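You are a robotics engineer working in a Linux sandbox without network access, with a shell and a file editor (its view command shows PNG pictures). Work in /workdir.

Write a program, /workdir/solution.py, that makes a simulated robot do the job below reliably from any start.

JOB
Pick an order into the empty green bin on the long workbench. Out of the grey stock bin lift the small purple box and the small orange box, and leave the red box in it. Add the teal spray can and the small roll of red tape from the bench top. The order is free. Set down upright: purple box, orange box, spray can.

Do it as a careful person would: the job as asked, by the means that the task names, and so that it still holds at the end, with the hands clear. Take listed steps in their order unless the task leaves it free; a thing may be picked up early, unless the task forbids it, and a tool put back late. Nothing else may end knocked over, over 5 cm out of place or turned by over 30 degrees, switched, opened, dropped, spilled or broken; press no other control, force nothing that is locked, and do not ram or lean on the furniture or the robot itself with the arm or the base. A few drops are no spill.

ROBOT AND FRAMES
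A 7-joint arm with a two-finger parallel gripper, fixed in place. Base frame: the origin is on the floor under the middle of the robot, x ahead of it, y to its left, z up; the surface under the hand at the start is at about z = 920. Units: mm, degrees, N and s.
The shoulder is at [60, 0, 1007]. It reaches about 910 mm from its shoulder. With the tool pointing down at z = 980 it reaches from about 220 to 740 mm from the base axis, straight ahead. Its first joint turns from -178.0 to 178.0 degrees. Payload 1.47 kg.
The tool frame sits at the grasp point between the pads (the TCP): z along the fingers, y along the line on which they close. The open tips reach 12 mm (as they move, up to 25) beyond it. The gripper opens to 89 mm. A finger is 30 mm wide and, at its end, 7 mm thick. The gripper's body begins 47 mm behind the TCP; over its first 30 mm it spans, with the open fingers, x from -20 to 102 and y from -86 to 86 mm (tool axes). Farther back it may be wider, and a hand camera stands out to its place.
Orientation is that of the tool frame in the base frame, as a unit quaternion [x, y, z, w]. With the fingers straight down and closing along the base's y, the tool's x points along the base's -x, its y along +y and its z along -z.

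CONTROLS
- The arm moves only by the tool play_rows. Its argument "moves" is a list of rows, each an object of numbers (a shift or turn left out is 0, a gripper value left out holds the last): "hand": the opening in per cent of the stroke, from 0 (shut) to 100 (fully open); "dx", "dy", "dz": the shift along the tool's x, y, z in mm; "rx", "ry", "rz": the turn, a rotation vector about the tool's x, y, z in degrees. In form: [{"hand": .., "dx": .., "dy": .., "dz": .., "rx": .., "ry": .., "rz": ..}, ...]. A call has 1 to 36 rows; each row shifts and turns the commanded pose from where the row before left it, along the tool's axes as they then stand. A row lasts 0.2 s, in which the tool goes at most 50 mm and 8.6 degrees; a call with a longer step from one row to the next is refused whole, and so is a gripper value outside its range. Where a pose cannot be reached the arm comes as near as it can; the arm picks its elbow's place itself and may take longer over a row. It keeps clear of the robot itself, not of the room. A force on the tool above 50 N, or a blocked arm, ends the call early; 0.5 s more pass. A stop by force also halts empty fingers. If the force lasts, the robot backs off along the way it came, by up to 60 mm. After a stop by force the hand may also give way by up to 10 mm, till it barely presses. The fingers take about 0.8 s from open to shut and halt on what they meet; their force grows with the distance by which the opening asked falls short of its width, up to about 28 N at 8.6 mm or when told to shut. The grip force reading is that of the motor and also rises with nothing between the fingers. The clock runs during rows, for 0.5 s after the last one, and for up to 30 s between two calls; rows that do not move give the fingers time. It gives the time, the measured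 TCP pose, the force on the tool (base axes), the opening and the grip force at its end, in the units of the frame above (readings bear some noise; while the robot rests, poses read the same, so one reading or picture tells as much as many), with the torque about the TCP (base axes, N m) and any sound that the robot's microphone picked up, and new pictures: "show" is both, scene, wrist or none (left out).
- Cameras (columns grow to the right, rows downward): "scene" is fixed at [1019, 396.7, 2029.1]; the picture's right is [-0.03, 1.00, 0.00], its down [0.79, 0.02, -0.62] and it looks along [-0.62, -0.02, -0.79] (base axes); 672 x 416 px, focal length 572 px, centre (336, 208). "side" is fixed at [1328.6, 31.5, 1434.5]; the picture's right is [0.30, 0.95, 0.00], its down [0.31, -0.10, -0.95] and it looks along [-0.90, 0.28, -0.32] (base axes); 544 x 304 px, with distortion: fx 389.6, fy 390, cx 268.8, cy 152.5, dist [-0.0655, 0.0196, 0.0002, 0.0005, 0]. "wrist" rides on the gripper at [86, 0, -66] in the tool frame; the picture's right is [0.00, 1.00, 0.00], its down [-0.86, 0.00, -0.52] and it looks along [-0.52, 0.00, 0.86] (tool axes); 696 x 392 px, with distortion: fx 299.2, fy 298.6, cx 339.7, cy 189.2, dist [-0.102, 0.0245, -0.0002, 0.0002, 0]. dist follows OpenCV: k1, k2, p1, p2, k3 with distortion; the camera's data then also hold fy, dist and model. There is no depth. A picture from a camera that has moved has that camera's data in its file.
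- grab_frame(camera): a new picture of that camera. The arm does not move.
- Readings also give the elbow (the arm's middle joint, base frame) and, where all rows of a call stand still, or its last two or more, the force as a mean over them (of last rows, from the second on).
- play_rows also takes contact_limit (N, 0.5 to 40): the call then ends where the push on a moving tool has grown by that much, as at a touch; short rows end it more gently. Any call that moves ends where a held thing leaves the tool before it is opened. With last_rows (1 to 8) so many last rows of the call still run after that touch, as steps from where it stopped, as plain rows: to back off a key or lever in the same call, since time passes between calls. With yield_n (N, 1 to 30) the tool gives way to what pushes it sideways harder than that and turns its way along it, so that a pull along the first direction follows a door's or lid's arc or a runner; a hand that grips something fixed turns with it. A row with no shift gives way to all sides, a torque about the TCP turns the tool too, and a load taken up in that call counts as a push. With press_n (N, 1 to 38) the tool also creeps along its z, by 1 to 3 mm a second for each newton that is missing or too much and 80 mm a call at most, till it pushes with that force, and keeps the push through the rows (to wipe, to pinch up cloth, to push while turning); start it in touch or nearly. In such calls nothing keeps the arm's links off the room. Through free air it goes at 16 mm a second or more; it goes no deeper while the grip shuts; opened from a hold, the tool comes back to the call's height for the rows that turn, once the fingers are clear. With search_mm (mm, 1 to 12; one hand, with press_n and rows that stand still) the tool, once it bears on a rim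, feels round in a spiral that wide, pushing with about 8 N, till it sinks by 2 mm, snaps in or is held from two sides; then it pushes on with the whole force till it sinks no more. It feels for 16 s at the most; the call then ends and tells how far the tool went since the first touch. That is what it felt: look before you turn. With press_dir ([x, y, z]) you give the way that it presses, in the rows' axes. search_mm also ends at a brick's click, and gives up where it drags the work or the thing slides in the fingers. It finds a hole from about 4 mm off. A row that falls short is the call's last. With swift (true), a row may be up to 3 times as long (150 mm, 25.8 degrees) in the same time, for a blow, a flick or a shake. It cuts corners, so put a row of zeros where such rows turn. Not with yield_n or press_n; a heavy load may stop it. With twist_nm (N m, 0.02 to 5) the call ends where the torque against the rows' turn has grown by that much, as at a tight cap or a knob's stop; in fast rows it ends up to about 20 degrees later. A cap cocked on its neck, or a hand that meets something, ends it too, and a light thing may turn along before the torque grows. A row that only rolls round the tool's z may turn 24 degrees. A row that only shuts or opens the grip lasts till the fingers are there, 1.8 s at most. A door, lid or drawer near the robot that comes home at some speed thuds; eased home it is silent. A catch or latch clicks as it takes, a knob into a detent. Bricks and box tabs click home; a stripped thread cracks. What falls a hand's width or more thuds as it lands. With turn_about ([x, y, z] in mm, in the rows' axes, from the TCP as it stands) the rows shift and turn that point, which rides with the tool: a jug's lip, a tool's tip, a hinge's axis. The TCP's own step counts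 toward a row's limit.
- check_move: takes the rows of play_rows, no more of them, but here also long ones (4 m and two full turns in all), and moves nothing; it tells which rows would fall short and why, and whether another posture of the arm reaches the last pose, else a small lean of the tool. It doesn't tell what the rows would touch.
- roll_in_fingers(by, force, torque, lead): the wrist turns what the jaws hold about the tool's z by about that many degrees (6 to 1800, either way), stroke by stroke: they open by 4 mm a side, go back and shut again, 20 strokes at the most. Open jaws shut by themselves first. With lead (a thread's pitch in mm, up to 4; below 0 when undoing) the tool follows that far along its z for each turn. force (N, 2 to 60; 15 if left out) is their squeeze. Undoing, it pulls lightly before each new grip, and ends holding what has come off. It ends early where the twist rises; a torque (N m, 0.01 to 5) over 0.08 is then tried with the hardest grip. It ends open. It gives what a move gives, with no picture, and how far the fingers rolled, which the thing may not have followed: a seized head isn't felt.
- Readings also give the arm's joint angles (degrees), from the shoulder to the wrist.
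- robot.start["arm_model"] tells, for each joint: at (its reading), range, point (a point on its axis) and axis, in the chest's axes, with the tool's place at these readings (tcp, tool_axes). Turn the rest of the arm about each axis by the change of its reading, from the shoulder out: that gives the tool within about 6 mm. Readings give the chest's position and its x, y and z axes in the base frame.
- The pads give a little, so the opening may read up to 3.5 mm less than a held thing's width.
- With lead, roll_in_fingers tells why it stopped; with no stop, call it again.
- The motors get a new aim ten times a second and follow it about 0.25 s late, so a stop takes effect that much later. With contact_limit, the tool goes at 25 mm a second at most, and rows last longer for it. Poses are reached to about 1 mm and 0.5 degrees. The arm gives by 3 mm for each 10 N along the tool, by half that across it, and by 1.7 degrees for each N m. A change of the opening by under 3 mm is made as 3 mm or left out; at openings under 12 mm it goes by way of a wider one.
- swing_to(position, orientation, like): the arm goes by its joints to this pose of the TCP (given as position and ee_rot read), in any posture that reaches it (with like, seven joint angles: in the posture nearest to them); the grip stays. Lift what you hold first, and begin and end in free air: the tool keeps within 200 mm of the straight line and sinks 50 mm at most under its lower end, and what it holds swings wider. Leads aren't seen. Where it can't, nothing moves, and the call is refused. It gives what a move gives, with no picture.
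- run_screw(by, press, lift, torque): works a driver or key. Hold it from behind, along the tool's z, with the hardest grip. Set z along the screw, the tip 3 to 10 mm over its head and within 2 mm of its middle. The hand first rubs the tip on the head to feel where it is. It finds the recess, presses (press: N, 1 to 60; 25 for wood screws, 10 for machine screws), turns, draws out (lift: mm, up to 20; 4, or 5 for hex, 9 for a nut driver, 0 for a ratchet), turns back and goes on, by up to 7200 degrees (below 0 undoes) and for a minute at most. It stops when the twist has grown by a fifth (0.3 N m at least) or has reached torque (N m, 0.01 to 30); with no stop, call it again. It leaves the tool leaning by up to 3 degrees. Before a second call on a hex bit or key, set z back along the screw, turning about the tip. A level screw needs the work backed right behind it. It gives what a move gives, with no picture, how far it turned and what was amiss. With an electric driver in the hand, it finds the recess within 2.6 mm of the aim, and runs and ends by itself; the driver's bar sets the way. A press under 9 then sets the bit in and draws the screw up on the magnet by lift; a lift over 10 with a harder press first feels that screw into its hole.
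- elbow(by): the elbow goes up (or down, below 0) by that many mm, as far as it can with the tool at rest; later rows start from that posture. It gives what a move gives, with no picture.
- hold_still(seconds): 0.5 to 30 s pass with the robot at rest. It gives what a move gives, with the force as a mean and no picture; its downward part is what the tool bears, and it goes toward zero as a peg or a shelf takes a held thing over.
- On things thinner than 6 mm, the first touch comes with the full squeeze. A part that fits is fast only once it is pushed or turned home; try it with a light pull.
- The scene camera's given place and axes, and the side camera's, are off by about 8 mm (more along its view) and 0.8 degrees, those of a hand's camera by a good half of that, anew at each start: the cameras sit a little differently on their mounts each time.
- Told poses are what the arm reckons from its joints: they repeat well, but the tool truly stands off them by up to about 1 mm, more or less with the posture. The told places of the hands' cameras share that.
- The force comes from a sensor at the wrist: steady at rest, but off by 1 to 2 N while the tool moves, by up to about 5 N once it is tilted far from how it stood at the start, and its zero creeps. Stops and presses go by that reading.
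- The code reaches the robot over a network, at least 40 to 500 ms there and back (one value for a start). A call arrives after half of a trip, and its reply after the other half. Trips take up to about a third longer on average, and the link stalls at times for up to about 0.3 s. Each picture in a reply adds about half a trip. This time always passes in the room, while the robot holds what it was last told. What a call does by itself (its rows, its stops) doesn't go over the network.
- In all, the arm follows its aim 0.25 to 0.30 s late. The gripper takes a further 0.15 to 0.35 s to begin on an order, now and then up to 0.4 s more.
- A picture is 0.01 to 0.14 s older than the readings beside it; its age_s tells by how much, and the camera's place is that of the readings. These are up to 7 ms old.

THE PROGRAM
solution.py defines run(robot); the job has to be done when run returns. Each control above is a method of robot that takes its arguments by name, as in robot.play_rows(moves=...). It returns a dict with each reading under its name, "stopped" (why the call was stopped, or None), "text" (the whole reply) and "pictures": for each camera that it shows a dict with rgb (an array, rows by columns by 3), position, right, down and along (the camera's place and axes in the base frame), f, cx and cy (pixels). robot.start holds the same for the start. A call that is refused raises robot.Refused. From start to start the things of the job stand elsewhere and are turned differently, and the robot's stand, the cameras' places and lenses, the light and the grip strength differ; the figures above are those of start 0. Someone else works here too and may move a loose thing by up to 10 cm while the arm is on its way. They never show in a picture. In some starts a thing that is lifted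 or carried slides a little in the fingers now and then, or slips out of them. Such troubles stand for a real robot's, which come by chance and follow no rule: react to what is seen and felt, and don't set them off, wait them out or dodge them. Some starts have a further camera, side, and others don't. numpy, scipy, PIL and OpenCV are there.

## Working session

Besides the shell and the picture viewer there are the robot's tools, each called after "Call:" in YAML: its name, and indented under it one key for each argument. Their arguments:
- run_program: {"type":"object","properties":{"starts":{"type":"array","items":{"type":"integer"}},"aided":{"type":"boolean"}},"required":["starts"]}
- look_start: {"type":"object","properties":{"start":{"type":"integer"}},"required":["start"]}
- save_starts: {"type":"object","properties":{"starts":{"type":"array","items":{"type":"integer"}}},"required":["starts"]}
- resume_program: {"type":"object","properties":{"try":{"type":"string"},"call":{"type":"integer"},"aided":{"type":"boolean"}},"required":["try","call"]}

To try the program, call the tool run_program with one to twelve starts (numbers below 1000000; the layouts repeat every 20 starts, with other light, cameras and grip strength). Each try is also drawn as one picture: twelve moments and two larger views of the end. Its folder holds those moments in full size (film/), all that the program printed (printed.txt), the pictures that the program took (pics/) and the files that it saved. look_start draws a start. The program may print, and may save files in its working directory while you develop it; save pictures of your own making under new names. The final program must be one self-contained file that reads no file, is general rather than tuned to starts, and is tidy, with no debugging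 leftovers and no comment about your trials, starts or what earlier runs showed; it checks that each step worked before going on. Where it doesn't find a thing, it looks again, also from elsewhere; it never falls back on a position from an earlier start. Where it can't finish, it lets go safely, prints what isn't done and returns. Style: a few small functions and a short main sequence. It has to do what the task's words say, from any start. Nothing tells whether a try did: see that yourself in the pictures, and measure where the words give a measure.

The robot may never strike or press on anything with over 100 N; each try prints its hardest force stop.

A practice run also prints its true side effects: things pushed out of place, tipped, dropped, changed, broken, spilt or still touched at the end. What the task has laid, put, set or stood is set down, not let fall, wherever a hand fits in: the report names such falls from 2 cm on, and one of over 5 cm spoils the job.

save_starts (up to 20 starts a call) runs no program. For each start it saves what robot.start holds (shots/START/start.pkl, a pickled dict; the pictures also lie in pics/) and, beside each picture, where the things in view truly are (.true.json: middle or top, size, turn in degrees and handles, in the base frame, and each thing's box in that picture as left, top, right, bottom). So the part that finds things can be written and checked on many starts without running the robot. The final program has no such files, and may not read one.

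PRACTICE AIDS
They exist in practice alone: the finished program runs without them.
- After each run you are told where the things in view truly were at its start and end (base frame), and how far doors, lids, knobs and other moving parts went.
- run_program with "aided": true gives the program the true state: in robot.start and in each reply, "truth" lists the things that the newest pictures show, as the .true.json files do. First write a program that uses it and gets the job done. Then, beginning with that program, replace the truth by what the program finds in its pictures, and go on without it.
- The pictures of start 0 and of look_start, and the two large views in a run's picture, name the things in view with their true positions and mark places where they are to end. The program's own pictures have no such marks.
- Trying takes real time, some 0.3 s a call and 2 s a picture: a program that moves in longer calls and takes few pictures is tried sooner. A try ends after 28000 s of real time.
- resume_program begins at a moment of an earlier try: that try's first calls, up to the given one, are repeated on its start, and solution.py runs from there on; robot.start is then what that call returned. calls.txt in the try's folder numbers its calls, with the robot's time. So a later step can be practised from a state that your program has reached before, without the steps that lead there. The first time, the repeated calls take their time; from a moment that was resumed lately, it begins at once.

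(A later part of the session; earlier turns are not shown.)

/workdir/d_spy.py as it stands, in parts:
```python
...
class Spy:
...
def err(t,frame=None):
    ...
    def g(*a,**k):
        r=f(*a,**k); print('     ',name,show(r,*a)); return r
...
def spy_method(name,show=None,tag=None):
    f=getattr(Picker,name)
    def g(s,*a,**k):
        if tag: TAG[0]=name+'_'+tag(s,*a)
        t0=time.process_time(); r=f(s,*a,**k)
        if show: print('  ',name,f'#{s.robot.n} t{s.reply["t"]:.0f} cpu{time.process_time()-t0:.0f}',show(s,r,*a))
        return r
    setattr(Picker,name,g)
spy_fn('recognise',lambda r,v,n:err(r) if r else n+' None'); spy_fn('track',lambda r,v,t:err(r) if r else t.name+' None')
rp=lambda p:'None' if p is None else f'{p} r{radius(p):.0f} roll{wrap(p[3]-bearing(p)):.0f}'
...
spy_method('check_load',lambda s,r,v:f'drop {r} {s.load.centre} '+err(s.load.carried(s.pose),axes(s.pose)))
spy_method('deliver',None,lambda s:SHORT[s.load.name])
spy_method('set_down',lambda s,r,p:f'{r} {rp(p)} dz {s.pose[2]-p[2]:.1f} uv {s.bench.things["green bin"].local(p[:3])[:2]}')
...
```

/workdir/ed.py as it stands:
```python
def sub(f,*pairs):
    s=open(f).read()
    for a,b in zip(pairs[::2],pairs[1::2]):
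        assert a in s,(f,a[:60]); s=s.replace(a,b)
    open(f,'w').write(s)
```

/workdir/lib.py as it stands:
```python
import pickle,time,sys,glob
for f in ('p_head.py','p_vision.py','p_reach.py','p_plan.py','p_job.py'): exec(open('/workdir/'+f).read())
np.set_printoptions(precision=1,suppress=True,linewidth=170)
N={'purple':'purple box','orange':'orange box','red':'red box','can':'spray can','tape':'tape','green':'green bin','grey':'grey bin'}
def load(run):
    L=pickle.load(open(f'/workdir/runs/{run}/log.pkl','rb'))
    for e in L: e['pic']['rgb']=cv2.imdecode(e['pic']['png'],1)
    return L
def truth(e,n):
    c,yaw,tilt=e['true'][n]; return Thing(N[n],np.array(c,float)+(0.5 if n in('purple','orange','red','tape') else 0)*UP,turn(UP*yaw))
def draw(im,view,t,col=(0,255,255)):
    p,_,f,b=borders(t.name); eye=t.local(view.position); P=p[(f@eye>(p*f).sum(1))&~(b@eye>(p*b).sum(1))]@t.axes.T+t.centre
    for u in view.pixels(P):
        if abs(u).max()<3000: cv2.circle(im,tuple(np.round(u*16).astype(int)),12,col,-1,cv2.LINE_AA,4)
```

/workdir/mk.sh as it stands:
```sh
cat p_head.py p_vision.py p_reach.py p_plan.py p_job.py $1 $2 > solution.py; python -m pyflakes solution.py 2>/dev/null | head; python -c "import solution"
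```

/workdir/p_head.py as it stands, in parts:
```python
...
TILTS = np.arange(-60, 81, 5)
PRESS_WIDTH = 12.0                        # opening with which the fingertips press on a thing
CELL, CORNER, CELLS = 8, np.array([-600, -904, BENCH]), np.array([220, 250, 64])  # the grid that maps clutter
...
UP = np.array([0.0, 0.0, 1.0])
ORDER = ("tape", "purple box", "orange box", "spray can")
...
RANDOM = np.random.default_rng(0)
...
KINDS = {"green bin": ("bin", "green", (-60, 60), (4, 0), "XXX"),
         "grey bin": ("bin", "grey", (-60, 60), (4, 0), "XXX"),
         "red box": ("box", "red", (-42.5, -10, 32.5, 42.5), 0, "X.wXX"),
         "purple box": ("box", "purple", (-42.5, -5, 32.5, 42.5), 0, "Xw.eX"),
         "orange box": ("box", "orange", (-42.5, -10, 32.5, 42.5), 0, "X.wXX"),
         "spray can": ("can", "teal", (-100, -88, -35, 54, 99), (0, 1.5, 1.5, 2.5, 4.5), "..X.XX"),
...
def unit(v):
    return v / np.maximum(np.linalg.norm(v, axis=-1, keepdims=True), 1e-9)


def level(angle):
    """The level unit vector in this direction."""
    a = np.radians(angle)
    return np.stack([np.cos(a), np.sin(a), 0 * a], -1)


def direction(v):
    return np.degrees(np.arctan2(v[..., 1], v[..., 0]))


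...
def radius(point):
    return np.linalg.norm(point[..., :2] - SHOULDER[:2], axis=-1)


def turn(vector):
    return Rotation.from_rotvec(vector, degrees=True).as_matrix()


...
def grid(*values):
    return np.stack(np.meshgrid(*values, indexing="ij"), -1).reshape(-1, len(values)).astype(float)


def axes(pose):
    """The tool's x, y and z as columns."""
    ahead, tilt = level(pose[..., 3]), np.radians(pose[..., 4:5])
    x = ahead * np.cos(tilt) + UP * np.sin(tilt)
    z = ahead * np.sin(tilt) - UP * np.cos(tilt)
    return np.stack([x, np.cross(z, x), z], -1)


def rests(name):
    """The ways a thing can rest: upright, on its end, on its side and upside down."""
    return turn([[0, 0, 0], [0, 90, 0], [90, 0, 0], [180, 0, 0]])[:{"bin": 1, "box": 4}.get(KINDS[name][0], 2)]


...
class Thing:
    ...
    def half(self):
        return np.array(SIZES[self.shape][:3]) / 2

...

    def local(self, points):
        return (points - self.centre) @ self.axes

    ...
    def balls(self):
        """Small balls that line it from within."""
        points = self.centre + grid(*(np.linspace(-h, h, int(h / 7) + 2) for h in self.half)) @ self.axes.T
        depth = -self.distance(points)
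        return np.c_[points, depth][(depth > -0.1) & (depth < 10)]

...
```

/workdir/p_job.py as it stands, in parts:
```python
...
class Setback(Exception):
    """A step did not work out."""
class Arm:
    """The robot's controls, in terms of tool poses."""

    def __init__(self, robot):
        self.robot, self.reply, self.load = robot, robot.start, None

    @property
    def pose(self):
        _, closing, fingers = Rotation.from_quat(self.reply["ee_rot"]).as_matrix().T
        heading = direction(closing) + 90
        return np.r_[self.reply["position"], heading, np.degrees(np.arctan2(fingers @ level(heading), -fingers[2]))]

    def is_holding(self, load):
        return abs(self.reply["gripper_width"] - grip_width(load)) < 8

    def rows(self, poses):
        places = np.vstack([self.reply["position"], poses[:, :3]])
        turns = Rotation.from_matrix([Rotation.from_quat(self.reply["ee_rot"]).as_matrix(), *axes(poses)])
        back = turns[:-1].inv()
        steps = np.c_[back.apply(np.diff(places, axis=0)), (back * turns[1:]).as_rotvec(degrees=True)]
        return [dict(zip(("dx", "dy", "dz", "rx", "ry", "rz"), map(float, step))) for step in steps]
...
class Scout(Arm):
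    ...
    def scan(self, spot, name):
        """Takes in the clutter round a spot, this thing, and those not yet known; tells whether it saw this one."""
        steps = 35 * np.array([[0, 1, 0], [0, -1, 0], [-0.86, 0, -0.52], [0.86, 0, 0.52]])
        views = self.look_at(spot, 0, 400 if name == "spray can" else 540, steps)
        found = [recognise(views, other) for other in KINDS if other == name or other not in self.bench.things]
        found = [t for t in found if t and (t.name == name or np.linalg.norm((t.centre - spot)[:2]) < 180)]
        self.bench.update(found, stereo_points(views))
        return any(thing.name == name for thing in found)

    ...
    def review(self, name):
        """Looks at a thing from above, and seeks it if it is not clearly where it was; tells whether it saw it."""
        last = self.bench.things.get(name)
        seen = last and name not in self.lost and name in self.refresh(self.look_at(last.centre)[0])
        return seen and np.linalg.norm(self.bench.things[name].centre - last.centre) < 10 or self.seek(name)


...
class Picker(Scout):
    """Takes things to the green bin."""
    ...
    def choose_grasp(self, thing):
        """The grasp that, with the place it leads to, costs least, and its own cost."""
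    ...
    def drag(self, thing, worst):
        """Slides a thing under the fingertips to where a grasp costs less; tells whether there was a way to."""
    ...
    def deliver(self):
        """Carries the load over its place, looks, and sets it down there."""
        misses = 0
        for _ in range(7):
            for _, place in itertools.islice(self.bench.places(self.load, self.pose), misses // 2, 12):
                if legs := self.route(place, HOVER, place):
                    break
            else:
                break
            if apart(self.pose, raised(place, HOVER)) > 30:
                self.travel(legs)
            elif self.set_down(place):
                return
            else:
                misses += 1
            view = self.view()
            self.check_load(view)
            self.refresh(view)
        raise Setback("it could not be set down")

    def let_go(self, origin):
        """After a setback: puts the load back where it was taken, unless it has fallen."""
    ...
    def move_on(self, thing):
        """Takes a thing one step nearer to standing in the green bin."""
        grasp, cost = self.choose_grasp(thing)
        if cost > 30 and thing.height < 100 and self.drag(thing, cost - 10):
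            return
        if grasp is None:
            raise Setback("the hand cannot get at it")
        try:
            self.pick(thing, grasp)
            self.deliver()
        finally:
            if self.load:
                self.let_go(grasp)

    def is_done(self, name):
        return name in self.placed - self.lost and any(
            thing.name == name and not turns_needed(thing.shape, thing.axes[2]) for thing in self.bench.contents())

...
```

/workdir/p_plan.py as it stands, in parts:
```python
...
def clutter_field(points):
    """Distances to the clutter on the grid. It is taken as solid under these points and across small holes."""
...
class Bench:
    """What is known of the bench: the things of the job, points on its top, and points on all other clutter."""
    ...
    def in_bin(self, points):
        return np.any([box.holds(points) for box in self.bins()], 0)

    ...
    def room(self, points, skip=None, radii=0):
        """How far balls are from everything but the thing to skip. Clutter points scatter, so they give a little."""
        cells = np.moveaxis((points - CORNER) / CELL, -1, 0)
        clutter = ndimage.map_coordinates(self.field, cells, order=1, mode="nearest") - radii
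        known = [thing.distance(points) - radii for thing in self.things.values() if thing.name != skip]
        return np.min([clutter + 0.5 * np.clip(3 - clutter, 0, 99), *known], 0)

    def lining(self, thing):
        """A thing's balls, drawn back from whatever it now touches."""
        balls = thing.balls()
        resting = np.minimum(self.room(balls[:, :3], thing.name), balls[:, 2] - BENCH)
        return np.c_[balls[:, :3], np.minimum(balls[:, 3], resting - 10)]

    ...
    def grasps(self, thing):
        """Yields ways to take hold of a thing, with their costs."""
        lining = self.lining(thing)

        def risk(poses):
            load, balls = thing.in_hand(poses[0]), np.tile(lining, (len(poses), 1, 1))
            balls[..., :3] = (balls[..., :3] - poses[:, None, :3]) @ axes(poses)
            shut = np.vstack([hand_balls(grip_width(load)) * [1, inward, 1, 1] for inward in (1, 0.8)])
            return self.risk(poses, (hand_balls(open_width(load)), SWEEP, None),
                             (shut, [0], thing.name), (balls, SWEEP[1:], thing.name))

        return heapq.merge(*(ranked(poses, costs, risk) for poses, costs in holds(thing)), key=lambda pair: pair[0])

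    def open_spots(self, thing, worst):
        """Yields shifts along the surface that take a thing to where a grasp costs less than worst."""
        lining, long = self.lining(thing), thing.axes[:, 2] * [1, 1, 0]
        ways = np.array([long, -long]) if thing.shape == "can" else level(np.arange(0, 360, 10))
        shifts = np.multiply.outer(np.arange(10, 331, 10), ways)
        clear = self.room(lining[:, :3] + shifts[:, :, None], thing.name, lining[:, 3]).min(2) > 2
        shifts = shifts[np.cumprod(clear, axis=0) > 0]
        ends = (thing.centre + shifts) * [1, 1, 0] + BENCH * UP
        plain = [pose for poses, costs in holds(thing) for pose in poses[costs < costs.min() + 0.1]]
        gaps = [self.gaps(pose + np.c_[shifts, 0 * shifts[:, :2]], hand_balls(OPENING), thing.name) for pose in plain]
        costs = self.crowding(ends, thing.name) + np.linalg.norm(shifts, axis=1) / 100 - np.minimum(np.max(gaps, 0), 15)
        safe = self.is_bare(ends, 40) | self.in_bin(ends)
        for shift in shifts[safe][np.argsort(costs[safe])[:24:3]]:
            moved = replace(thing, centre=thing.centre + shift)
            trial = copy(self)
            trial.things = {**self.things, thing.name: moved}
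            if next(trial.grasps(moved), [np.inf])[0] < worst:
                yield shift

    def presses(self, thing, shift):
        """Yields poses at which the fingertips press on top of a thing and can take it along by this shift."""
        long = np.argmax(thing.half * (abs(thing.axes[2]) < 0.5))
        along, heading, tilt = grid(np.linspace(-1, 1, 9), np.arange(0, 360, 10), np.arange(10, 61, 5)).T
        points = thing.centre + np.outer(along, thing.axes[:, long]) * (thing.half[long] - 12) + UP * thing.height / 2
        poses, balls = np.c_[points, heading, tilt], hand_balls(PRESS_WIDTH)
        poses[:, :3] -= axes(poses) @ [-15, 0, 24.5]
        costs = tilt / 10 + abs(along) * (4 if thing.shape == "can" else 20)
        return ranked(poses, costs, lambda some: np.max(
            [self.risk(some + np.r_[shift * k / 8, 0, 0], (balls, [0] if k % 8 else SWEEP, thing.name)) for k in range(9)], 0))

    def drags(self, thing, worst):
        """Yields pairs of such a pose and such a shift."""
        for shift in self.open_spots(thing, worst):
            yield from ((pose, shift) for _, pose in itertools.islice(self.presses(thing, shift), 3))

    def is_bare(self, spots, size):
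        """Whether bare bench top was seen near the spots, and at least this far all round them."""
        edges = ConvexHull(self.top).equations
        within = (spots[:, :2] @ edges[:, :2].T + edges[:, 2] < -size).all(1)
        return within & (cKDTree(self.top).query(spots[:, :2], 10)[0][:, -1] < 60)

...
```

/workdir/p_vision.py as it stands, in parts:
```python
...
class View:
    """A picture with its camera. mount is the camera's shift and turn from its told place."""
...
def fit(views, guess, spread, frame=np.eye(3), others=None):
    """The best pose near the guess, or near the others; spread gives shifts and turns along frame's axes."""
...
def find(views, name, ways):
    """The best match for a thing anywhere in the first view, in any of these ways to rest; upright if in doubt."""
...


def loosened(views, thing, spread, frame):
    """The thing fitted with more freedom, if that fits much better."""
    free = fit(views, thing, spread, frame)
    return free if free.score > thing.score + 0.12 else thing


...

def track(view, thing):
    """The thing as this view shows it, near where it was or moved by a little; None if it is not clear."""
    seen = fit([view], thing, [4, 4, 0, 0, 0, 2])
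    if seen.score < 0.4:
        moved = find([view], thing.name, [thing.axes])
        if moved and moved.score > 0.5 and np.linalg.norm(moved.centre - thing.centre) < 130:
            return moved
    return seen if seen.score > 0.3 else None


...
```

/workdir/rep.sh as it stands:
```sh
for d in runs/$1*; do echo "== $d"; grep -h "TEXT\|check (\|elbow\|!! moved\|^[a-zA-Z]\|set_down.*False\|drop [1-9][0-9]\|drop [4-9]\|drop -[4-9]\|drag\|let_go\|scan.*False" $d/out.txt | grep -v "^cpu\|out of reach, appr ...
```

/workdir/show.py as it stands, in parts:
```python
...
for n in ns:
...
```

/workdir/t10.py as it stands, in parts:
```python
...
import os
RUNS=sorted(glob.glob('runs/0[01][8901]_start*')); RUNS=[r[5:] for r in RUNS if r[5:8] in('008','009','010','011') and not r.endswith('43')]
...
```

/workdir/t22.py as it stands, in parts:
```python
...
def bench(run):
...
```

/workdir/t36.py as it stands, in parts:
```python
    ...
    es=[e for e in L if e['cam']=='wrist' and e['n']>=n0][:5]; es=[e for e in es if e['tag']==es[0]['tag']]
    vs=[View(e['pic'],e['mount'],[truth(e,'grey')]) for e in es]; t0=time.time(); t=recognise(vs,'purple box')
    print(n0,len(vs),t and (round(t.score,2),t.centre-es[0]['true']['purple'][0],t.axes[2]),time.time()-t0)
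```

```bash
cd /workdir && export OMP_NUM_THREADS=1 && cat >> lib.py <<'E'
def bench_at(run,n):
    B=min(pickle.load(open(f'/workdir/runs/{run}/bench.pkl','rb')),key=lambda b:abs(b['n']-n)); b=Bench()
    b.things={k:Thing(**v) for k,v in B['things'].items()}; b.top=B['top'].astype(float); b.clutter=B['clutter'].astype(float); b.field=clutter_field(b.clutter); return b
E
cat > t38.py <<'E'
from lib import *
b=bench_at('025_start23',252); t=b.things['orange box']; g=b.things['grey bin']
for n in ('orange box','red box'): print(n,g.local(b.things[n].centre),direction(b.things[n].axes[:,0])-direction(g.axes[:,0]))
t0=time.time(); S=list(b.open_spots(t,np.inf)); print([s@g.axes for s in S],time.time()-t0)
for s in S[:3]: print(list(itertools.islice(b.presses(t,s),2)))
lin=b.lining(t)
for d in level(np.arange(0,360,30)):
    print(d@g.axes,[round(b.room(lin[:,:3]+d*k,t.name,lin[:,3]).min()) for k in (10,20,40,60,100)])
E
python t38.py; python show.py 025_start23 250 1 1.5
```

```text
orange box [-38.4 115.6 -14.5] -179.37288204565525
red box [ 46.8  65.3 -14.5] 11.401022842953822
[] 8.21038269996643
[ 0.7 -0.7  0. ] [2, -6, -23, -27, -14]
[ 1.  -0.2  0. ] [4, -3, -14, -22, -28]
[1.  0.3 0. ] [7, 5, 2, -3, -3]
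[0.7 0.7 0. ] [6, -2, -3, 0, 5]
[0.2 1.  0. ] [3, 0, -2, 2, 29]
[-0.3  1.   0. ] [3, -1, -3, -2, 28]
[-0.7  0.7  0. ] [6, -2, -3, -2, 2]
[-1.   0.2  0. ] [4, 0, -1, -1, 0]
[-1.  -0.3  0. ] [4, -1, 1, -1, -1]
[-0.7 -0.7  0. ] [4, 0, -1, -2, -3]
[-0.2 -1.   0. ] [1, -4, 0, -1, 3]
[ 0.3 -1.   0. ] [0, -10, -18, -22, -9]
```

View /workdir/v/s.png

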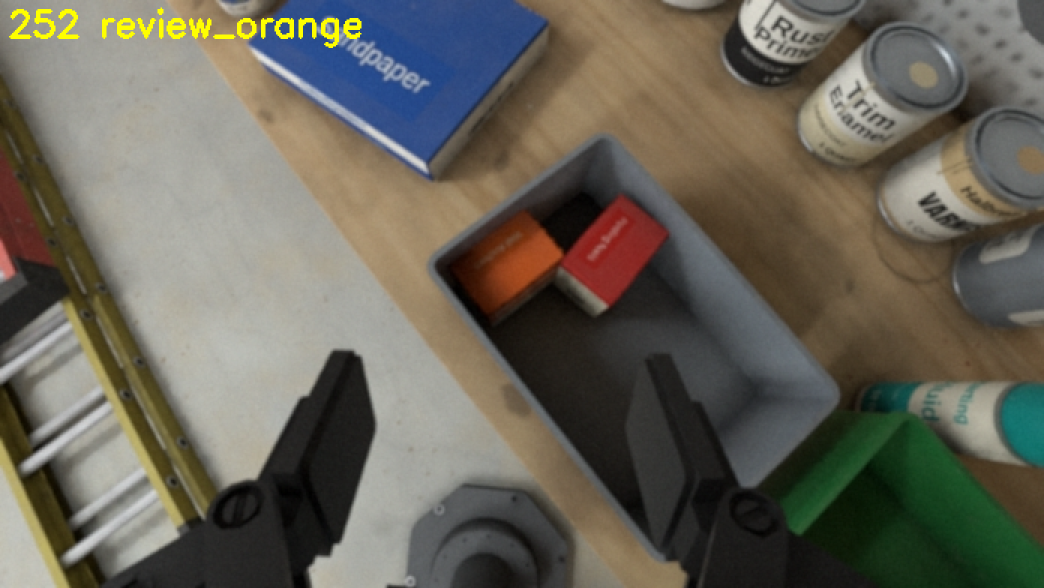

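```bash
cd /workdir && export OMP_NUM_THREADS=1 && cat > t39.py <<'E'
from lib import *
L=load('026_start22'); ims=[]
for n0 in (16,41,66):
    es=[e for e in L if e['cam']=='wrist' and e['n']>=n0][:5]
    vs=[View(e['pic'],e['mount'] if e['mount'] is not None else np.zeros(6)) for e in es]; c=es[0]['true']['can']; print([e['n'] for e in es],c)
    im=vs[0].rgb.copy()
    for lean in (0,20,40,60,90):
        t=find(vs,'spray can',turn([[0,lean,0]]))
        if t:
            ray=unit(t.centre-vs[0].position); f=fit(vs,t,[10,4,4,6,6,6],Rotation.align_vectors(ray,[1,0,0])[0].as_matrix())
            print(lean,'%.2f'%t.score,t.centre-c[0],'free %.2f'%f.score,f.centre-c[0],np.degrees(np.arccos(f.axes[2,2])))
            if lean==40: draw(im,vs[0],f)
    ims.append(im[:,:,::-1])
cv2.imwrite('v/s.png',np.hstack(ims[:2]))
E
python t39.py
```

```text
[17, 19, 21, 23, 25] (array([ 472.,  129., 1025.]), 144.0, 33)
0 0.38 [27.5 25.9 -5. ] free 0.45 [ 37.3  35.1 -17.4] 4.697249761446924
20 0.35 [43.2 56.1  0.3] free 0.39 [48.6 58.4  0.2] 30.072500384944835
40 0.35 [ 2.4  3.6 -7.2] free 0.70 [ 0.3 -0.1 -0.9] 32.49573738340748
60 0.13 [ 21.5  26.  -26.4] free 0.20 [ 21.   21.8 -44.3] 72.94889881928125
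90 0.18 [ 25.8  11.6 -72. ] free 0.23 [ 13.5  12.9 -47.8] 103.55522198050136
[42, 44, 46, 48, 50] (array([ 472.,  129., 1025.]), 144.0, 33)
0 0.39 [28.3 30.6 -5. ] free 0.49 [ 32.1  23.  -12.8] 4.936705334074457
20 0.35 [ 5.  12.5  0.3] free 0.66 [ 0.8 -0.5  0.4] 31.98533912169495
40 0.32 [-4.2 -4.5 -7.2] free 0.70 [ 0.5 -0.1 -1.1] 32.57507971621781
60 0.22 [  4.2   0.1 -26.4] free 0.58 [ 0.2 -0.2  9. ] 31.283500326394996
90 0.16 [ 15.3  10.  -72. ] free 0.19 [ 16.8   9.3 -76.1] 75.42860218776393
[67, 69, 71, 73, 75] (array([ 472.,  129., 1025.]), 144.0, 33)
0 0.17 [33.1 24.5 -5. ] free 0.30 [ 38.5  42.2 -13.8] 20.071433997758845
20 0.31 [33.  36.3  0.3] free 0.45 [40.9 52.5 -9.1] 26.845041027497807
40 0.45 [33.2 81.2 -7.2] free 0.47 [38.1 82.4  8.7] 46.47288463383895
60 0.21 [ -1.2 116.1 -26.4] free 0.25 [  6.9 106.5  -9.4] 57.434260787982645
90 0.19 [ 10.8  37.8 -72. ] free 0.24 [  2.3  32.4 -54.8] 104.04043870892441
```

View /workdir/v/s.png

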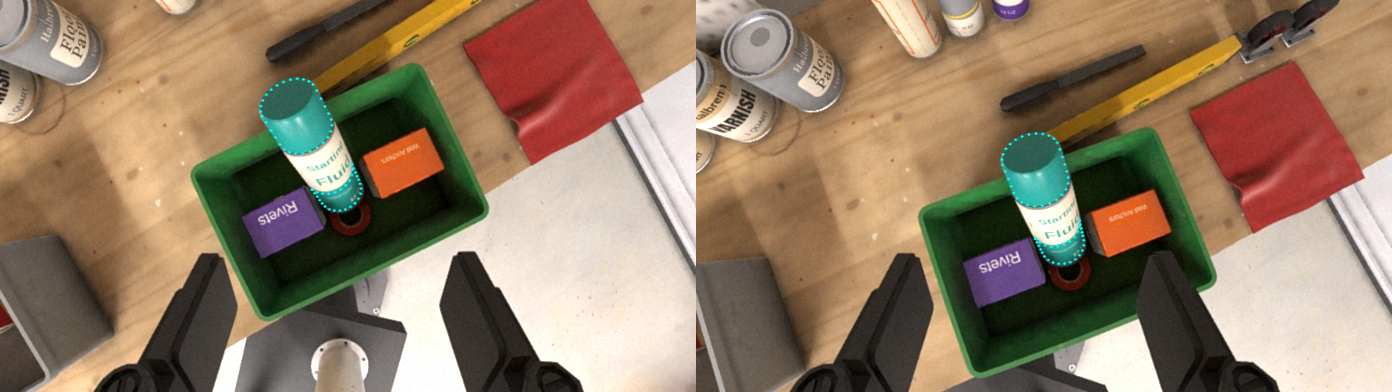

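```bash
cd /workdir && export OMP_NUM_THREADS=1 && cat > e1.py <<'E'
from ed import sub
import re
s=open('p_vision.py').read()
a=s.index('def loosened('); b=s.index('def track(')
s=s[:a]+'''def loosened(views, thing):
    """The thing fitted anew, free to lean and to lie higher or lower."""
    ray = unit(thing.centre - views[0].position)
    return fit(views, thing, [20, 4, 4, 6, 6, 6], Rotation.align_vectors(ray, [1, 0, 0])[0].as_matrix())


def recognise(views, name, may_lean):
    """The thing if the views clearly show it: resting flat or, if that fits much better, leaning."""
    thing = find(views, name, rests(name))
    if may_lean and thing and thing.score < 0.7:
        guesses = [thing] + [find(views, name, [lean]) for lean in turn(LEANS)]
        free = max((loosened(views, guess) for guess in guesses if guess), key=lambda guess: guess.score)
        if free.score > max(thing.score + 0.12, 0.55):
            return free
    return thing if thing and thing.score > 0.45 else None


'''+s[b:]
open('p_vision.py','w').write(s)
sub('p_head.py','''PRESS_WIDTH =''','''LEANS = [[0, 30, 0], [0, 60, 0], [30, 0, 0], [60, 0, 0]]  # turns from which a leaning thing is sought
PRESS_WIDTH =''',
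'''    def local(self, points):''','''    @property
    def lengthwise(self):
        """The longest of its level axes, from its middle to its end."""
        k = np.argmax(self.half * (abs(self.axes[2]) < 0.5))
        return self.axes[:, k] * self.half[k]

    def local(self, points):''')
sub('p_plan.py','''        lining, long = self.lining(thing), thing.axes[:, 2] * [1, 1, 0]
        ways = np.array([long, -long]) if thing.shape == "can" else level(np.arange(0, 360, 10))
''','''        lining = self.lining(thing)
        ways = level(direction(thing.lengthwise) + np.arange(0, 360, 180 if thing.shape == "can" else 10))
''',
'''        long = np.argmax(thing.half * (abs(thing.axes[2]) < 0.5))
        along, heading, tilt = grid(np.linspace(-1, 1, 9), np.arange(0, 360, 10), np.arange(10, 61, 5)).T
        points = thing.centre + np.outer(along, thing.axes[:, long]) * (thing.half[long] - 12) + UP * thing.height / 2
''','''        along, heading, tilt = grid(np.linspace(-0.85, 0.85, 9), np.arange(0, 360, 10), np.arange(10, 61, 5)).T
        points = thing.centre + np.outer(along, thing.lengthwise) + UP * thing.height / 2
''')
sub('p_job.py','''        found = [recognise(views, other) for other in KINDS if other == name or other not in self.bench.things]
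''','''        known = self.bench.things
        found = [recognise(views, other, other in known) for other in KINDS if other == name or other not in known]
''',
'''        """Takes a thing one step nearer to standing in the green bin."""
        grasp, cost = self.choose_grasp(thing)
        if cost > 30 and thing.height < 100 and self.drag(thing, cost - 10):
            return
        if grasp is None:
            raise Setback("the hand cannot get at it")
''','''        """Takes a thing one step nearer to standing in the green bin; tells whether there was a way to."""
        grasp, cost = self.choose_grasp(thing)
        if cost > 30 and thing.height < 100 and self.drag(thing, cost - 10):
            return True
        if grasp is None:
            self.lost.add(thing.name)
            return False
''',
'''                self.let_go(grasp)
''','''                self.let_go(grasp)
        return True
''',
'''        for _ in range(7):
            try:
                if not self.review(name) or self.is_done(name):
                    return
                self.move_on(self.bench.things[name])
''','''        for _ in range(9):
            try:
                if not self.review(name) or self.is_done(name) or not self.move_on(self.bench.things[name]):
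                    return
''')
sub('d_spy.py',"lambda r,v,n:err(r)","lambda r,v,n,m:err(r)","spy_method('deliver'","""_travel=Picker.travel
def travel(s,legs):
    if legs and s.load: print(f'   carry from z{s.pose[2]:.0f} at z{legs[1][0][2]:.0f} to z{legs[2][-1][2]:.0f} rows',[len(l) for l in legs])
    return _travel(s,legs)
Picker.travel=travel
spy_method('deliver'""")
E
python e1.py; sh mk.sh d_spy.py; python t38.py | head -6; cat t15.py | head -30
```

```text
orange box [-38.4 115.6 -14.5] -179.37288204565525
red box [ 46.8  65.3 -14.5] 11.401022842953822
[] 8.152355909347534
[ 0.7 -0.7  0. ] [2, -6, -23, -27, -14]
[ 1.  -0.2  0. ] [4, -3, -14, -22, -28]
[1.  0.3 0. ] [7, 5, 2, -3, -3]
from t10 import *
from multiprocessing import Pool
M=pickle.load(open('mounts2.pkl','rb'))
def scans(run,L=None):
    L=L or load(run); W={e['tag']:e for e in L if e['cam']=='wrist'}
    return {k:[View(W[k+i]['pic'],M[run][0]) for i in '01324'] for k in('green','stock','tape','can') if k+'0' in W}
def job(run): return {k:stereo_points(v).astype(np.float32) for k,v in scans(run).items()}
if __name__=='__main__':
    with Pool() as p: pickle.dump(dict(zip(RUNS,p.map(job,RUNS))),open('clouds.pkl','wb'))
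```

```bash
cd /workdir && export OMP_NUM_THREADS=1 && cat > t40.py <<'E'
from t22 import *
def job(run):
    b0=bench(run); out=[]; rng=np.random.default_rng(abs(hash(run))%1000)
    for n in ('purple box','orange box','spray can','tape'):
      for rep in range(2):
        b=copy(b0); b.things=dict(b0.things)
        class P(Picker):
            def __init__(s): s.bench=b
            pose=np.array([300,300,1350,45,30.]); load=None
            def can_follow(s,*a): return True
        if n not in b.things: continue
        for m in ORDER[:ORDER.index(n)]: b.things.pop(m,None)
        t=b.things[n]; B=t.balls()
        for k in range(300):
            s=level(rng.uniform(0,360))*rng.uniform(40,100)
            if min(b.room(B[:,:3]+s*f,n,B[:,3]).min() for f in (.25,.5,.75,1))>2 and (b.in_bin(t.centre+s) or b.is_bare((t.centre+s)[None],20)[0]): break
        else: continue
        t=b.things[n]=replace(t,centre=t.centre+s); t0=time.time(); g,c=P().choose_grasp(t); d=''
        if c>30 and t.height<100: d=next(b.drags(t,c-10),None); d=f'drag {d[1].round()} tilt {d[0][4]}' if d else 'NO DRAG'
        if c>25: out.append(f'{run} {n} r{radius(t.centre):.0f} uv{b.things["grey bin"].local(t.centre)[:2].round() if "box" in n else ""} cost {c:.0f} {d} {time.time()-t0:.0f}s')
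        else: out.append('ok '+n)
    return out
if __name__=='__main__':
    with Pool() as p: R=sum(p.map(job,RUNS,1),[])
    import collections; print(collections.Counter(r for r in R if r[:2]=='ok')); print('\n'.join(r for r in R if r[:2]!='ok'))
E
python t40.py
```

```text
Counter({'ok tape': 38, 'ok spray can': 37, 'ok purple box': 1})
008_start2 purple box r512 uv[ -5. 104.] cost inf drag [-70.  -6.   0.] tilt 10.0 2s
008_start2 purple box r523 uv[ 1. 77.] cost 28  1s
008_start2 orange box r652 uv[   6. -113.] cost inf drag [ 29. -41.  -0.] tilt 10.0 1s
008_start2 orange box r658 uv[-20. -99.] cost inf drag [-21. -77.  -0.] tilt 10.0 1s
008_start2 spray can r768 uv cost 26  1s
008_start6 purple box r538 uv[-1. 78.] cost 29  1s
008_start6 purple box r558 uv[-33.  95.] cost inf drag [-58. -16.   0.] tilt 10.0 2s
008_start6 orange box r649 uv[   6. -114.] cost inf drag [ 16. -58.  -0.] tilt 10.0 1s
008_start6 orange box r684 uv[ -44. -111.] cost inf drag [-26. -97.  -0.] tilt 15.0 1s
009_start41 purple box r484 uv[ 42. 112.] cost inf drag [-49.  49.   0.] tilt 10.0 2s
009_start41 purple box r527 uv[ 2. 96.] cost inf drag [-60.  -5.   0.] tilt 10.0 2s
009_start41 orange box r643 uv[-17. -80.] cost 35 drag [-21. -45.  -0.] tilt 10.0 2s
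009_start41 orange box r633 uv[  2. -86.] cost 37 drag [-13. -48.  -0.] tilt 10.0 1s
009_start45 purple box r470 uv[-15.  80.] cost 34 drag [-47.  17.   0.] tilt 10.0 3s
009_start45 purple box r492 uv[-32.  64.] cost inf drag [-39.   7.   0.] tilt 10.0 2s
009_start45 orange box r558 uv[ -2. -87.] cost 41 drag [-19. -23.   0.] tilt 10.0 2s
009_start45 orange box r558 uv[  2. -91.] cost inf drag [-10. -28.   0.] tilt 10.0 2s
009_start49 purple box r505 uv[-26. 101.] cost inf drag [-77. -21.   0.] tilt 10.0 2s
009_start49 purple box r513 uv[-29.  90.] cost inf drag [-73. -34.   0.] tilt 10.0 2s
009_start49 orange box r620 uv[ -10. -107.] cost inf drag [ -6. -70.  -0.] tilt 10.0 1s
009_start49 orange box r594 uv[ -1. -81.] cost 31 drag [-21. -45.  -0.] tilt 10.0 2s
010_start51 purple box r615 uv[-40.  93.] cost inf drag [-82. -38.   0.] tilt 10.0 2s
010_start51 purple box r627 uv[-46.  82.] cost 28  1s
010_start51 orange box r721 uv[-12. -97.] cost inf drag [-18. -68.  -0.] tilt 20.0 1s
010_start51 orange box r712 uv[-31. -67.] cost inf drag [-23. -33.  -0.] tilt 20.0 1s
010_start52 purple box r545 uv[ -0. 113.] cost inf drag [-70.   6.   0.] tilt 10.0 2s
010_start52 purple box r533 uv[ 15. 111.] cost inf drag [-68.  18.   0.] tilt 10.0 2s
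010_start52 orange box r669 uv[  30. -113.] cost inf drag [ 35. -35.  -0.] tilt 10.0 1s
010_start52 orange box r672 uv[  14. -104.] cost inf drag [ 28. -28.  -0.] tilt 10.0 1s
010_start53 purple box r504 uv[ 22. 107.] cost inf drag [-48.  13.   0.] tilt 10.0 2s
010_start53 purple box r525 uv[  1. 102.] cost inf drag [-60.  -5.   0.] tilt 10.0 2s
010_start53 orange box r639 uv[-10. -81.] cost 33 drag [-25. -54.  -0.] tilt 10.0 1s
010_start53 orange box r674 uv[ -37. -104.] cost inf drag [-21. -77.  -0.] tilt 10.0 1s
010_start55 purple box r547 uv[-35.  76.] cost 52 drag [-66. -46.   0.] tilt 10.0 2s
010_start55 orange box r604 uv[  6. -97.] cost inf drag [ 10. -39.  -0.] tilt 10.0 1s
010_start55 orange box r601 uv[-16. -65.] cost 33 drag [-23. -33.  -0.] tilt 10.0 2s
010_start57 purple box r558 uv[ 22. 106.] cost inf drag [-48.  13.   0.] tilt 10.0 2s
010_start57 purple box r578 uv[  1. 101.] cost inf drag [-60.  -5.   0.] tilt 10.0 2s
010_start57 orange box r709 uv[-10. -82.] cost 39 drag [-25. -54.  -0.] tilt 20.0 1s
010_start57 orange box r744 uv[ -37. -105.] cost inf drag [-21. -77.  -0.] tilt 25.0 1s
011_start40 purple box r651 uv[-25.  84.] cost 32 drag [-54. -25.   0.] tilt 10.0 1s
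011_start40 purple box r657 uv[-45. 102.] cost inf drag [-77. -21.   0.] tilt 10.0 1s
011_start40 orange box r757 uv[-35. -74.] cost inf drag [-34. -49.  -0.] tilt 30.0 1s
011_start40 orange box r755 uv[-42. -65.] cost inf drag [-57. -57.  -0.] tilt 30.0 1s
011_start44 purple box r592 uv[-2. 82.] cost 28  1s
011_start44 purple box r591 uv[-8. 90.] cost inf drag [-58. -16.   0.] tilt 10.0 1s
011_start44 orange box r724 uv[  -1. -110.] cost inf drag [  6. -70.  -0.] tilt 20.0 1s
011_start44 orange box r742 uv[-42. -97.] cost inf drag [-38. -82.  -0.] tilt 25.0 1s
011_start47 purple box r617 uv[ 6. 99.] cost inf drag [-39.  10.   0.] tilt 10.0 1s
011_start47 purple box r624 uv[ 1. 93.] cost inf drag [-40.   3.   0.] tilt 10.0 1s
011_start47 orange box r760 uv[-46. -68.] cost inf drag [-57. -57.  -0.] tilt 30.0 1s
011_start47 orange box r771 uv[ -19. -111.] cost inf drag [  5. -60.  -0.] tilt 30.0 1s
011_start48 purple box r652 uv[-45.  63.] cost inf drag [-64. -64.  -0.] tilt 10.0 1s
011_start48 purple box r625 uv[-22.  76.] cost 39 drag [-57. -40.   0.] tilt 10.0 2s
011_start48 orange box r718 uv[-33. -70.] cost inf drag [-23. -33.  -0.] tilt 20.0 1s
011_start48 orange box r726 uv[  -6. -111.] cost inf drag [  5. -60.  -0.] tilt 20.0 1s
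011_start50 purple box r566 uv[-44.  65.] cost inf drag [-57. -57.  -0.] tilt 10.0 2s
011_start50 purple box r498 uv[  6. 113.] cost inf drag [-41.  29.   0.] tilt 10.0 2s
011_start50 orange box r637 uv[ -5. -84.] cost 34 drag [-10. -39.  -0.] tilt 10.0 1s
011_start50 orange box r636 uv[  26. -108.] cost inf drag [ 30. -63.  -0.] tilt 10.0 1s
011_start54 purple box r522 uv[-22. 112.] cost inf drag [-48. -13.   0.] tilt 10.0 11s
011_start54 purple box r470 uv[ 40. 114.] cost inf drag [-35.  35.   0.] tilt 10.0 2s
011_start54 orange box r678 uv[ -40. -107.] cost inf drag [-26. -97.  -0.] tilt 15.0 1s
011_start54 orange box r631 uv[  36. -110.] cost inf drag [ 40. -57.  -0.] tilt 10.0 1s
011_start56 purple box r510 uv[-11.  66.] cost 29  1s
011_start56 purple box r498 uv[-7. 81.] cost 30  1s
011_start56 orange box r603 uv[ -8. -85.] cost 36 drag [-25. -54.  -0.] tilt 10.0 1s
011_start56 orange box r632 uv[-43. -92.] cost inf drag [-38. -82.  -0.] tilt 10.0 1s
011_start58 purple box r553 uv[ -8. 110.] cost inf drag [-60.   5.   0.] tilt 10.0 2s
011_start58 purple box r544 uv[10. 97.] cost inf drag [-39.  10.   0.] tilt 10.0 2s
011_start58 orange box r680 uv[-31. -69.] cost inf drag [-23. -33.  -0.] tilt 15.0 1s
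011_start58 orange box r672 uv[-20. -70.] cost 37 drag [-23. -33.  -0.] tilt 10.0 1s
011_start59 purple box r645 uv[-19.  84.] cost 33 drag [-63. -30.   0.] tilt 10.0 1s
011_start59 purple box r678 uv[-44.  64.] cost inf drag [-57. -57.  -0.] tilt 15.0 1s
011_start59 orange box r739 uv[ -2. -82.] cost 55 drag [-10. -39.  -0.] tilt 25.0 1s
011_start59 orange box r777 uv[-48. -90.] cost inf drag [-42. -91.  -0.] tilt 30.0 1s
```

```bash
cd /workdir && export OMP_NUM_THREADS=1 && cat > d_exp2.py <<'E'

_bring=Picker.bring; DONE=set()
def bring(s,name):
    if 'box' in name and name not in DONE:
        DONE.add(name)
        try:
            s.review(name); t=s.bench.things[name]; g=s.bench.things['grey bin']; u,v,_=g.local(t.centre)
            goal=np.array([np.sign(u)*RANDOM.uniform(-30,40),np.sign(v)*RANDOM.uniform(95,112),0]); shift=(goal-[u,v,0])@g.axes.T
            print('   TEXT test shift',name,(u,v),goal)
            s.bench.drags=lambda thing,worst:((p,shift) for _,p in s.bench.presses(thing,shift))
            s.drag(t,0)
        except Setback as e: print('test setback',e)
        del s.bench.drags
    return _bring(s,name)
Picker.bring=bring
E
sh mk.sh d_spy.py d_exp2.py
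```

```text
(no output)
```

Call:
run_program:
  starts: [33,47,34]
  aided: true

```text
start 33: the program ran to its end; ended at 442 s after 266 calls; force stops 0; side effects: none; picture: runs/027_start33/film.png
truly, at the start (base frame, mm): rivets box middle [170.0, 495.0, 965.0], turned -135.0 degrees; green parts bin top [483.0, 96.0, 923.0], turned 53.0 degrees; wall anchors box middle [71.0, 594.0, 965.0], turned -135.0 degrees; starting fluid spray can middle [452.0, 487.0, 1020.0], turned 157.0 degrees; electrical tape roll middle [303.0, 402.0, 929.0], turned 51.0 degrees; parts bin middle [148.0, 573.0, 980.0], turned -135.0 degrees; roofing nails box middle [184.0, 608.0, 965.0], turned -135.0 degrees; duct tape roll middle [423.0, 706.0, 1211.0], turned -45.0 degrees; friction tape roll middle [455.0, 738.0, 1211.0], turned -45.0 degrees; emery cloth roll middle [488.0, 771.0, 1211.0], turned -45.0 degrees; parts bin middle [483.0, 96.0, 980.0], turned 53.0 degrees; quart varnish can middle [535.0, 681.0, 981.0], turned -17.0 degrees
truly, at the end (base frame, mm): rivets box middle [413.0, 144.0, 965.0], turned 143.0 degrees; green parts bin top [483.0, 96.0, 923.0], turned 53.0 degrees; wall anchors box middle [554.0, 41.0, 965.0], turned 143.0 degrees; starting fluid spray can middle [513.0, 135.0, 1023.0], turned 129.0 degrees; electrical tape roll middle [467.0, 75.0, 932.0], turned 64.0 degrees; parts bin middle [483.0, 96.0, 980.0], turned 53.0 degrees
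truly, parts that move: first caster wheel turns from 0 (shut) to 360 (open) degrees: -0 at the start, -0 to -0 on the way, -0 at the end

start 47: the program ran to its end; ended at 435 s after 304 calls; force stops 0; side effects: none; picture: runs/027_start47/film.png
truly, at the start (base frame, mm): rivets box middle [134.0, 601.0, 965.0], turned -135.0 degrees; green parts bin top [406.0, 262.0, 923.0], turned 44.0 degrees; wall anchors box middle [35.0, 700.0, 965.0], turned -135.0 degrees; starting fluid spray can middle [574.0, 472.0, 1020.0], turned 54.0 degrees; electrical tape roll middle [312.0, 530.0, 929.0], turned 36.0 degrees; parts bin middle [406.0, 262.0, 980.0], turned 44.0 degrees
truly, at the end (base frame, mm): rivets box middle [333.0, 290.0, 965.0], turned -137.0 degrees; green parts bin top [406.0, 262.0, 923.0], turned 44.0 degrees; wall anchors box middle [431.0, 188.0, 965.0], turned -136.0 degrees; starting fluid spray can middle [442.0, 294.0, 1023.0], turned 56.0 degrees; electrical tape roll middle [386.0, 244.0, 932.0], turned -32.0 degrees; parts bin middle [406.0, 262.0, 980.0], turned 44.0 degrees
tape: it has moved
tape: it slipped out of the hand
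test setback the hand touched something on its way down

start 34: the program ran to its end; ended at 478 s after 310 calls; force stops 0; side effects: none; picture: runs/027_start34/film.png
truly, at the start (base frame, mm): rivets box middle [99.0, 495.0, 965.0], turned -135.0 degrees; green parts bin top [334.0, 275.0, 923.0], turned -61.0 degrees; wall anchors box middle [0.0, 594.0, 965.0], turned -135.0 degrees; starting fluid spray can middle [663.0, 301.0, 1020.0], turned -119.0 degrees; electrical tape roll middle [84.0, 316.0, 929.0], turned -35.0 degrees; parts bin middle [78.0, 573.0, 980.0], turned -135.0 degrees; roofing nails box middle [113.0, 608.0, 965.0], turned -135.0 degrees; parts bin middle [334.0, 275.0, 980.0], turned -61.0 degrees
truly, at the end (base frame, mm): rivets box middle [266.0, 228.0, 965.0], turned -151.0 degrees; green parts bin top [334.0, 275.0, 923.0], turned -61.0 degrees; wall anchors box middle [419.0, 311.0, 965.0], turned -153.0 degrees; starting fluid spray can middle [311.0, 314.0, 1023.0], turned -100.0 degrees; electrical tape roll middle [349.0, 256.0, 932.0], turned -64.0 degrees; parts bin middle [334.0, 275.0, 980.0], turned -61.0 degrees
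spray can: it slid in the fingers
```

```bash
cd /workdir; sh rep.sh 027; grep -h carry runs/027*/out.txt
```

```text
== runs/027_start33
   TEXT test shift purple box (np.float64(39.35973199488234), np.float64(70.26580788668052)) [ 11.7 101.1   0. ]
   !! moved purple (([170., 495., 965.]), -135.0, 0) -> [203. 493. 965.] -142.0 0 t 162.3 tcp [207.9, 506.8, 1035.1]
   drag #102 t162 cpu0 True [ 207.9  506.8 1035.1   80.3   10.4]
   !! moved purple (([203., 493., 965.]), -142.0, 0) -> [168. 507. 965.] -140.0 0 t 192.9 tcp [170.2, 520.5, 1035.1]
   drag #119 t193 cpu0 True [ 170.2  520.5 1035.1   70.    10.3]
   TEXT test shift orange box (np.float64(38.751476649219605), np.float64(-69.90403745547384)) [-29.  -98.4   0. ]
   !! moved orange (([ 71., 594., 965.]), -135.0, 0) -> [ 95. 658. 965.] -135.0 0 t 283.3 tcp [95.7, 673.4, 1034.5]
   drag #169 t283 cpu0 True [  95.7  673.4 1034.5   90.2   10.4]
   !! moved orange (([ 95., 658., 965.]), -135.0, 0) -> [ 76. 586. 965.] -134.0 0 t 314.4 tcp [74.8, 598.2, 1035.3]
   drag #186 t314 cpu0 True [  74.8  598.2 1035.3   89.9   11. ]
== runs/027_start34
   TEXT test shift purple box (np.float64(39.609671109617516), np.float64(70.08947654012323)) [10.1 96.   0. ]
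   !! moved purple (([ 99., 495., 965.]), -135.0, 0) -> [138. 500. 965.] -137.0 0 t 172.4 tcp [139.5, 510.8, 1035.2]
   drag #118 t172 cpu0 True [ 139.5  510.8 1035.2   89.8   10.7]
   !! moved purple (([138., 500., 965.]), -137.0, 0) -> [ 92. 498. 965.] -135.0 0 t 202.4 tcp [94.1, 507.9, 1035.1]
   drag #135 t202 cpu1 True [  94.1  507.9 1035.1   79.8   10.5]
   TEXT test shift orange box (np.float64(39.07229383831247), np.float64(-68.84815352112523)) [ 26.8 -96.6   0. ]
   !! moved orange (([  0., 594., 965.]), -135.0, 0) -> [-12. 621. 965.] -134.0 0 t 288.2 tcp [-14.3, 632.6, 1034.7]
   drag #185 t288 cpu0 True [ -14.3  632.6 1034.7  100.    10.1]
   !! moved orange (([-12., 621., 965.]), -134.0, 0) -> [ -3. 586. 965.] -132.0 0 t 317.8 tcp [-5.0, 595.6, 1035.1]
   drag #202 t318 cpu0 True [  -5.   595.6 1035.1  100.    10.9]
   check_load #251 t399 cpu0 drop 18.0 [-20.8  -0.8  79.9] can s0.57 up[0.0, 0.0, 1.0] err [ 2.6 -1.1 -0. ]
   let_go #253 t403 cpu0 [ 664.6  301.1 1102.2   26.3   14.8]
spray can: it slid in the fingers
== runs/027_start47
   !! moved tape (([312., 530., 929.]), 36.0, 0) -> [292. 475. 929.] 39.0 0 t 103.8 tcp [311.0, 530.5, 968.1]
tape: it has moved
   !! moved tape (([ 292.,  475., 1102.]), 39.0, 1) -> [308. 459. 929.] 13.0 0 t 133.8 tcp [336.1, 408.0, 1118.1]
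   TEXT call 102 t 133.8 heard: thud|stopped in row 4: the held thing left the tool;  [336.1, 408.0, 1118.1] F [0.1, -0.2, -0.1] w 10.8
   let_go #103 t136 cpu0 [ 336.3  407.9 1118.3   62.5    0.2]
tape: it slipped out of the hand
   TEXT test shift purple box (np.float64(39.74929213149762), np.float64(69.68434639500444)) [21.1 95.4  0. ]
   !! moved purple (([134., 601., 965.]), -135.0, 0) -> [165. 597. 965.] -136.0 0 t 223.6 tcp [168.7, 608.1, 1035.4]
   drag #160 t224 cpu0 True [ 168.7  608.1 1035.4   80.    10.3]
   !! moved purple (([165., 597., 965.]), -136.0, 0) -> [130. 601. 965.] -135.0 0 t 253.2 tcp [130.8, 613.8, 1035.3]
   drag #177 t253 cpu1 True [ 130.8  613.8 1035.3   79.9   10.6]
   TEXT test shift orange box (np.float64(40.8703273745799), np.float64(-67.70865394306666)) [  33.4 -109.2    0. ]
   check (row 17: the arm is stretched; short by 11.0 mm and 0.0 degrees; no clear posture reaches the last pose from h
   check (row 17: the arm is stretched; short by 11.0 mm and 0.0 degrees; no clear posture reaches the last pose from h
   check (row 16: the arm is stretched; short by 12.0 mm and 0.0 degrees; no clear posture reaches the last pose from h
   check (row 16: the arm is stretched; short by 11.0 mm and 0.0 degrees; no clear posture reaches the last pose from h
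   TEXT call 226 t 324.0 stopped in row 4: the arm was blocked (arm near the robot's body);  [35.1, 708.2, 1096.0] F [-0.5, -0.4, -0.4] w 11.9
test setback the hand touched something on its way down
   check_load #250 t361 cpu0 drop 14.0 [-16.5   0.   45.7] orange s0.74 up[-0.01, -0.0, 1.0] err [-1.2  0.2  1.5] tilt 4
   !! moved orange (([430., 187., 968.]), -136.0, 3) -> [431. 188. 965.] -136.0 0 t 373.6 tcp [430.3, 187.1, 1014.6]
   carry from z968 at z1118 to z1107 rows [8, 17, 1]
   carry from z998 at z1148 to z1133 rows [8, 17, 1]
   carry from z997 at z1222 to z1132 rows [12, 23, 5]
   carry from z1110 at z1260 to z1248 rows [8, 10, 1]
   carry from z968 at z1118 to z1105 rows [8, 10, 1]
   carry from z1012 at z1162 to z1149 rows [8, 12, 1]
   carry from z1015 at z1165 to z1152 rows [8, 18, 1]
   carry from z1109 at z1259 to z1250 rows [8, 10, 1]
   carry from z968 at z1118 to z1106 rows [8, 10, 1]
   carry from z968 at z1118 to z1106 rows [8, 9, 1]
   carry from z1018 at z1168 to z1155 rows [8, 13, 1]
   carry from z1024 at z1174 to z1160 rows [8, 23, 1]
   carry from z1110 at z1260 to z1248 rows [8, 5, 1]
```

```bash
cd /workdir && export OMP_NUM_THREADS=1 && sed -n 1,400p runs/027_start47/out.txt | grep -n -A14 "test shift orange" | cut -c1-260
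sh mk.sh; wc -l solution.py; awk 'length>120' solution.py | wc -l
```

```text
91:   TEXT test shift orange box (np.float64(40.8703273745799), np.float64(-67.70865394306666)) [  33.4 -109.2    0. ]
92-   check (row 17: the arm is stretched; short by 11.0 mm and 0.0 degrees; no clear posture reaches the last pose from h
93-   check (row 17: the arm is stretched; short by 11.0 mm and 0.0 degrees; no clear posture reaches the last pose from h
94-   check (row 16: the arm is stretched; short by 12.0 mm and 0.0 degrees; no clear posture reaches the last pose from h
95-   check (row 16: the arm is stretched; short by 11.0 mm and 0.0 degrees; no clear posture reaches the last pose from h
96-      track orange s0.49 up[0.0, 0.0, 1.0] err [-1.1  1.8  0.5] dyaw 0.4
97-   TEXT call 226 t 324.0 stopped in row 4: the arm was blocked (arm near the robot's body); the commanded pose is now the measured one [35.1, 708.2, 1096.0] F [-0.5, -0.4, -0.4] w 11.9
98-test setback the hand touched something on its way down
99-      track grey s0.61 up[0.0, 0.0, 1.0] err [-1.  2.  0.] dyaw 0.1
100-      track red s0.80 up[0.0, 0.0, 1.0] err [-0.6  1.6  0.5] dyaw 0.4
101-      track orange s0.61 up[0.0, 0.0, 1.0] err [0.7 2.8 0.5] dyaw -3.0
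102-   choose_grasp #233 t331 cpu1 orange box [  35.7  702.8 1000.    42.    20. ] r703 roll-50 cost 22.2 depth 8
103-      track orange s0.64 up[0.0, 0.0, 1.0] err [0.2 0.9 0.5] dyaw -0.1
104-      track orange s0.74 up[0.0, 0.0, 1.0] err [0.3 1.1 0.5] dyaw -0.2
105-   check_load #245 t352 cpu0 drop 0.0 [-11.7   0.   32.6] orange s0.74 up[0.0, -0.0, 1.0] err [ 0.4 -0.2 -0.8] dyaw -0.7
1107 solution.py
3
```

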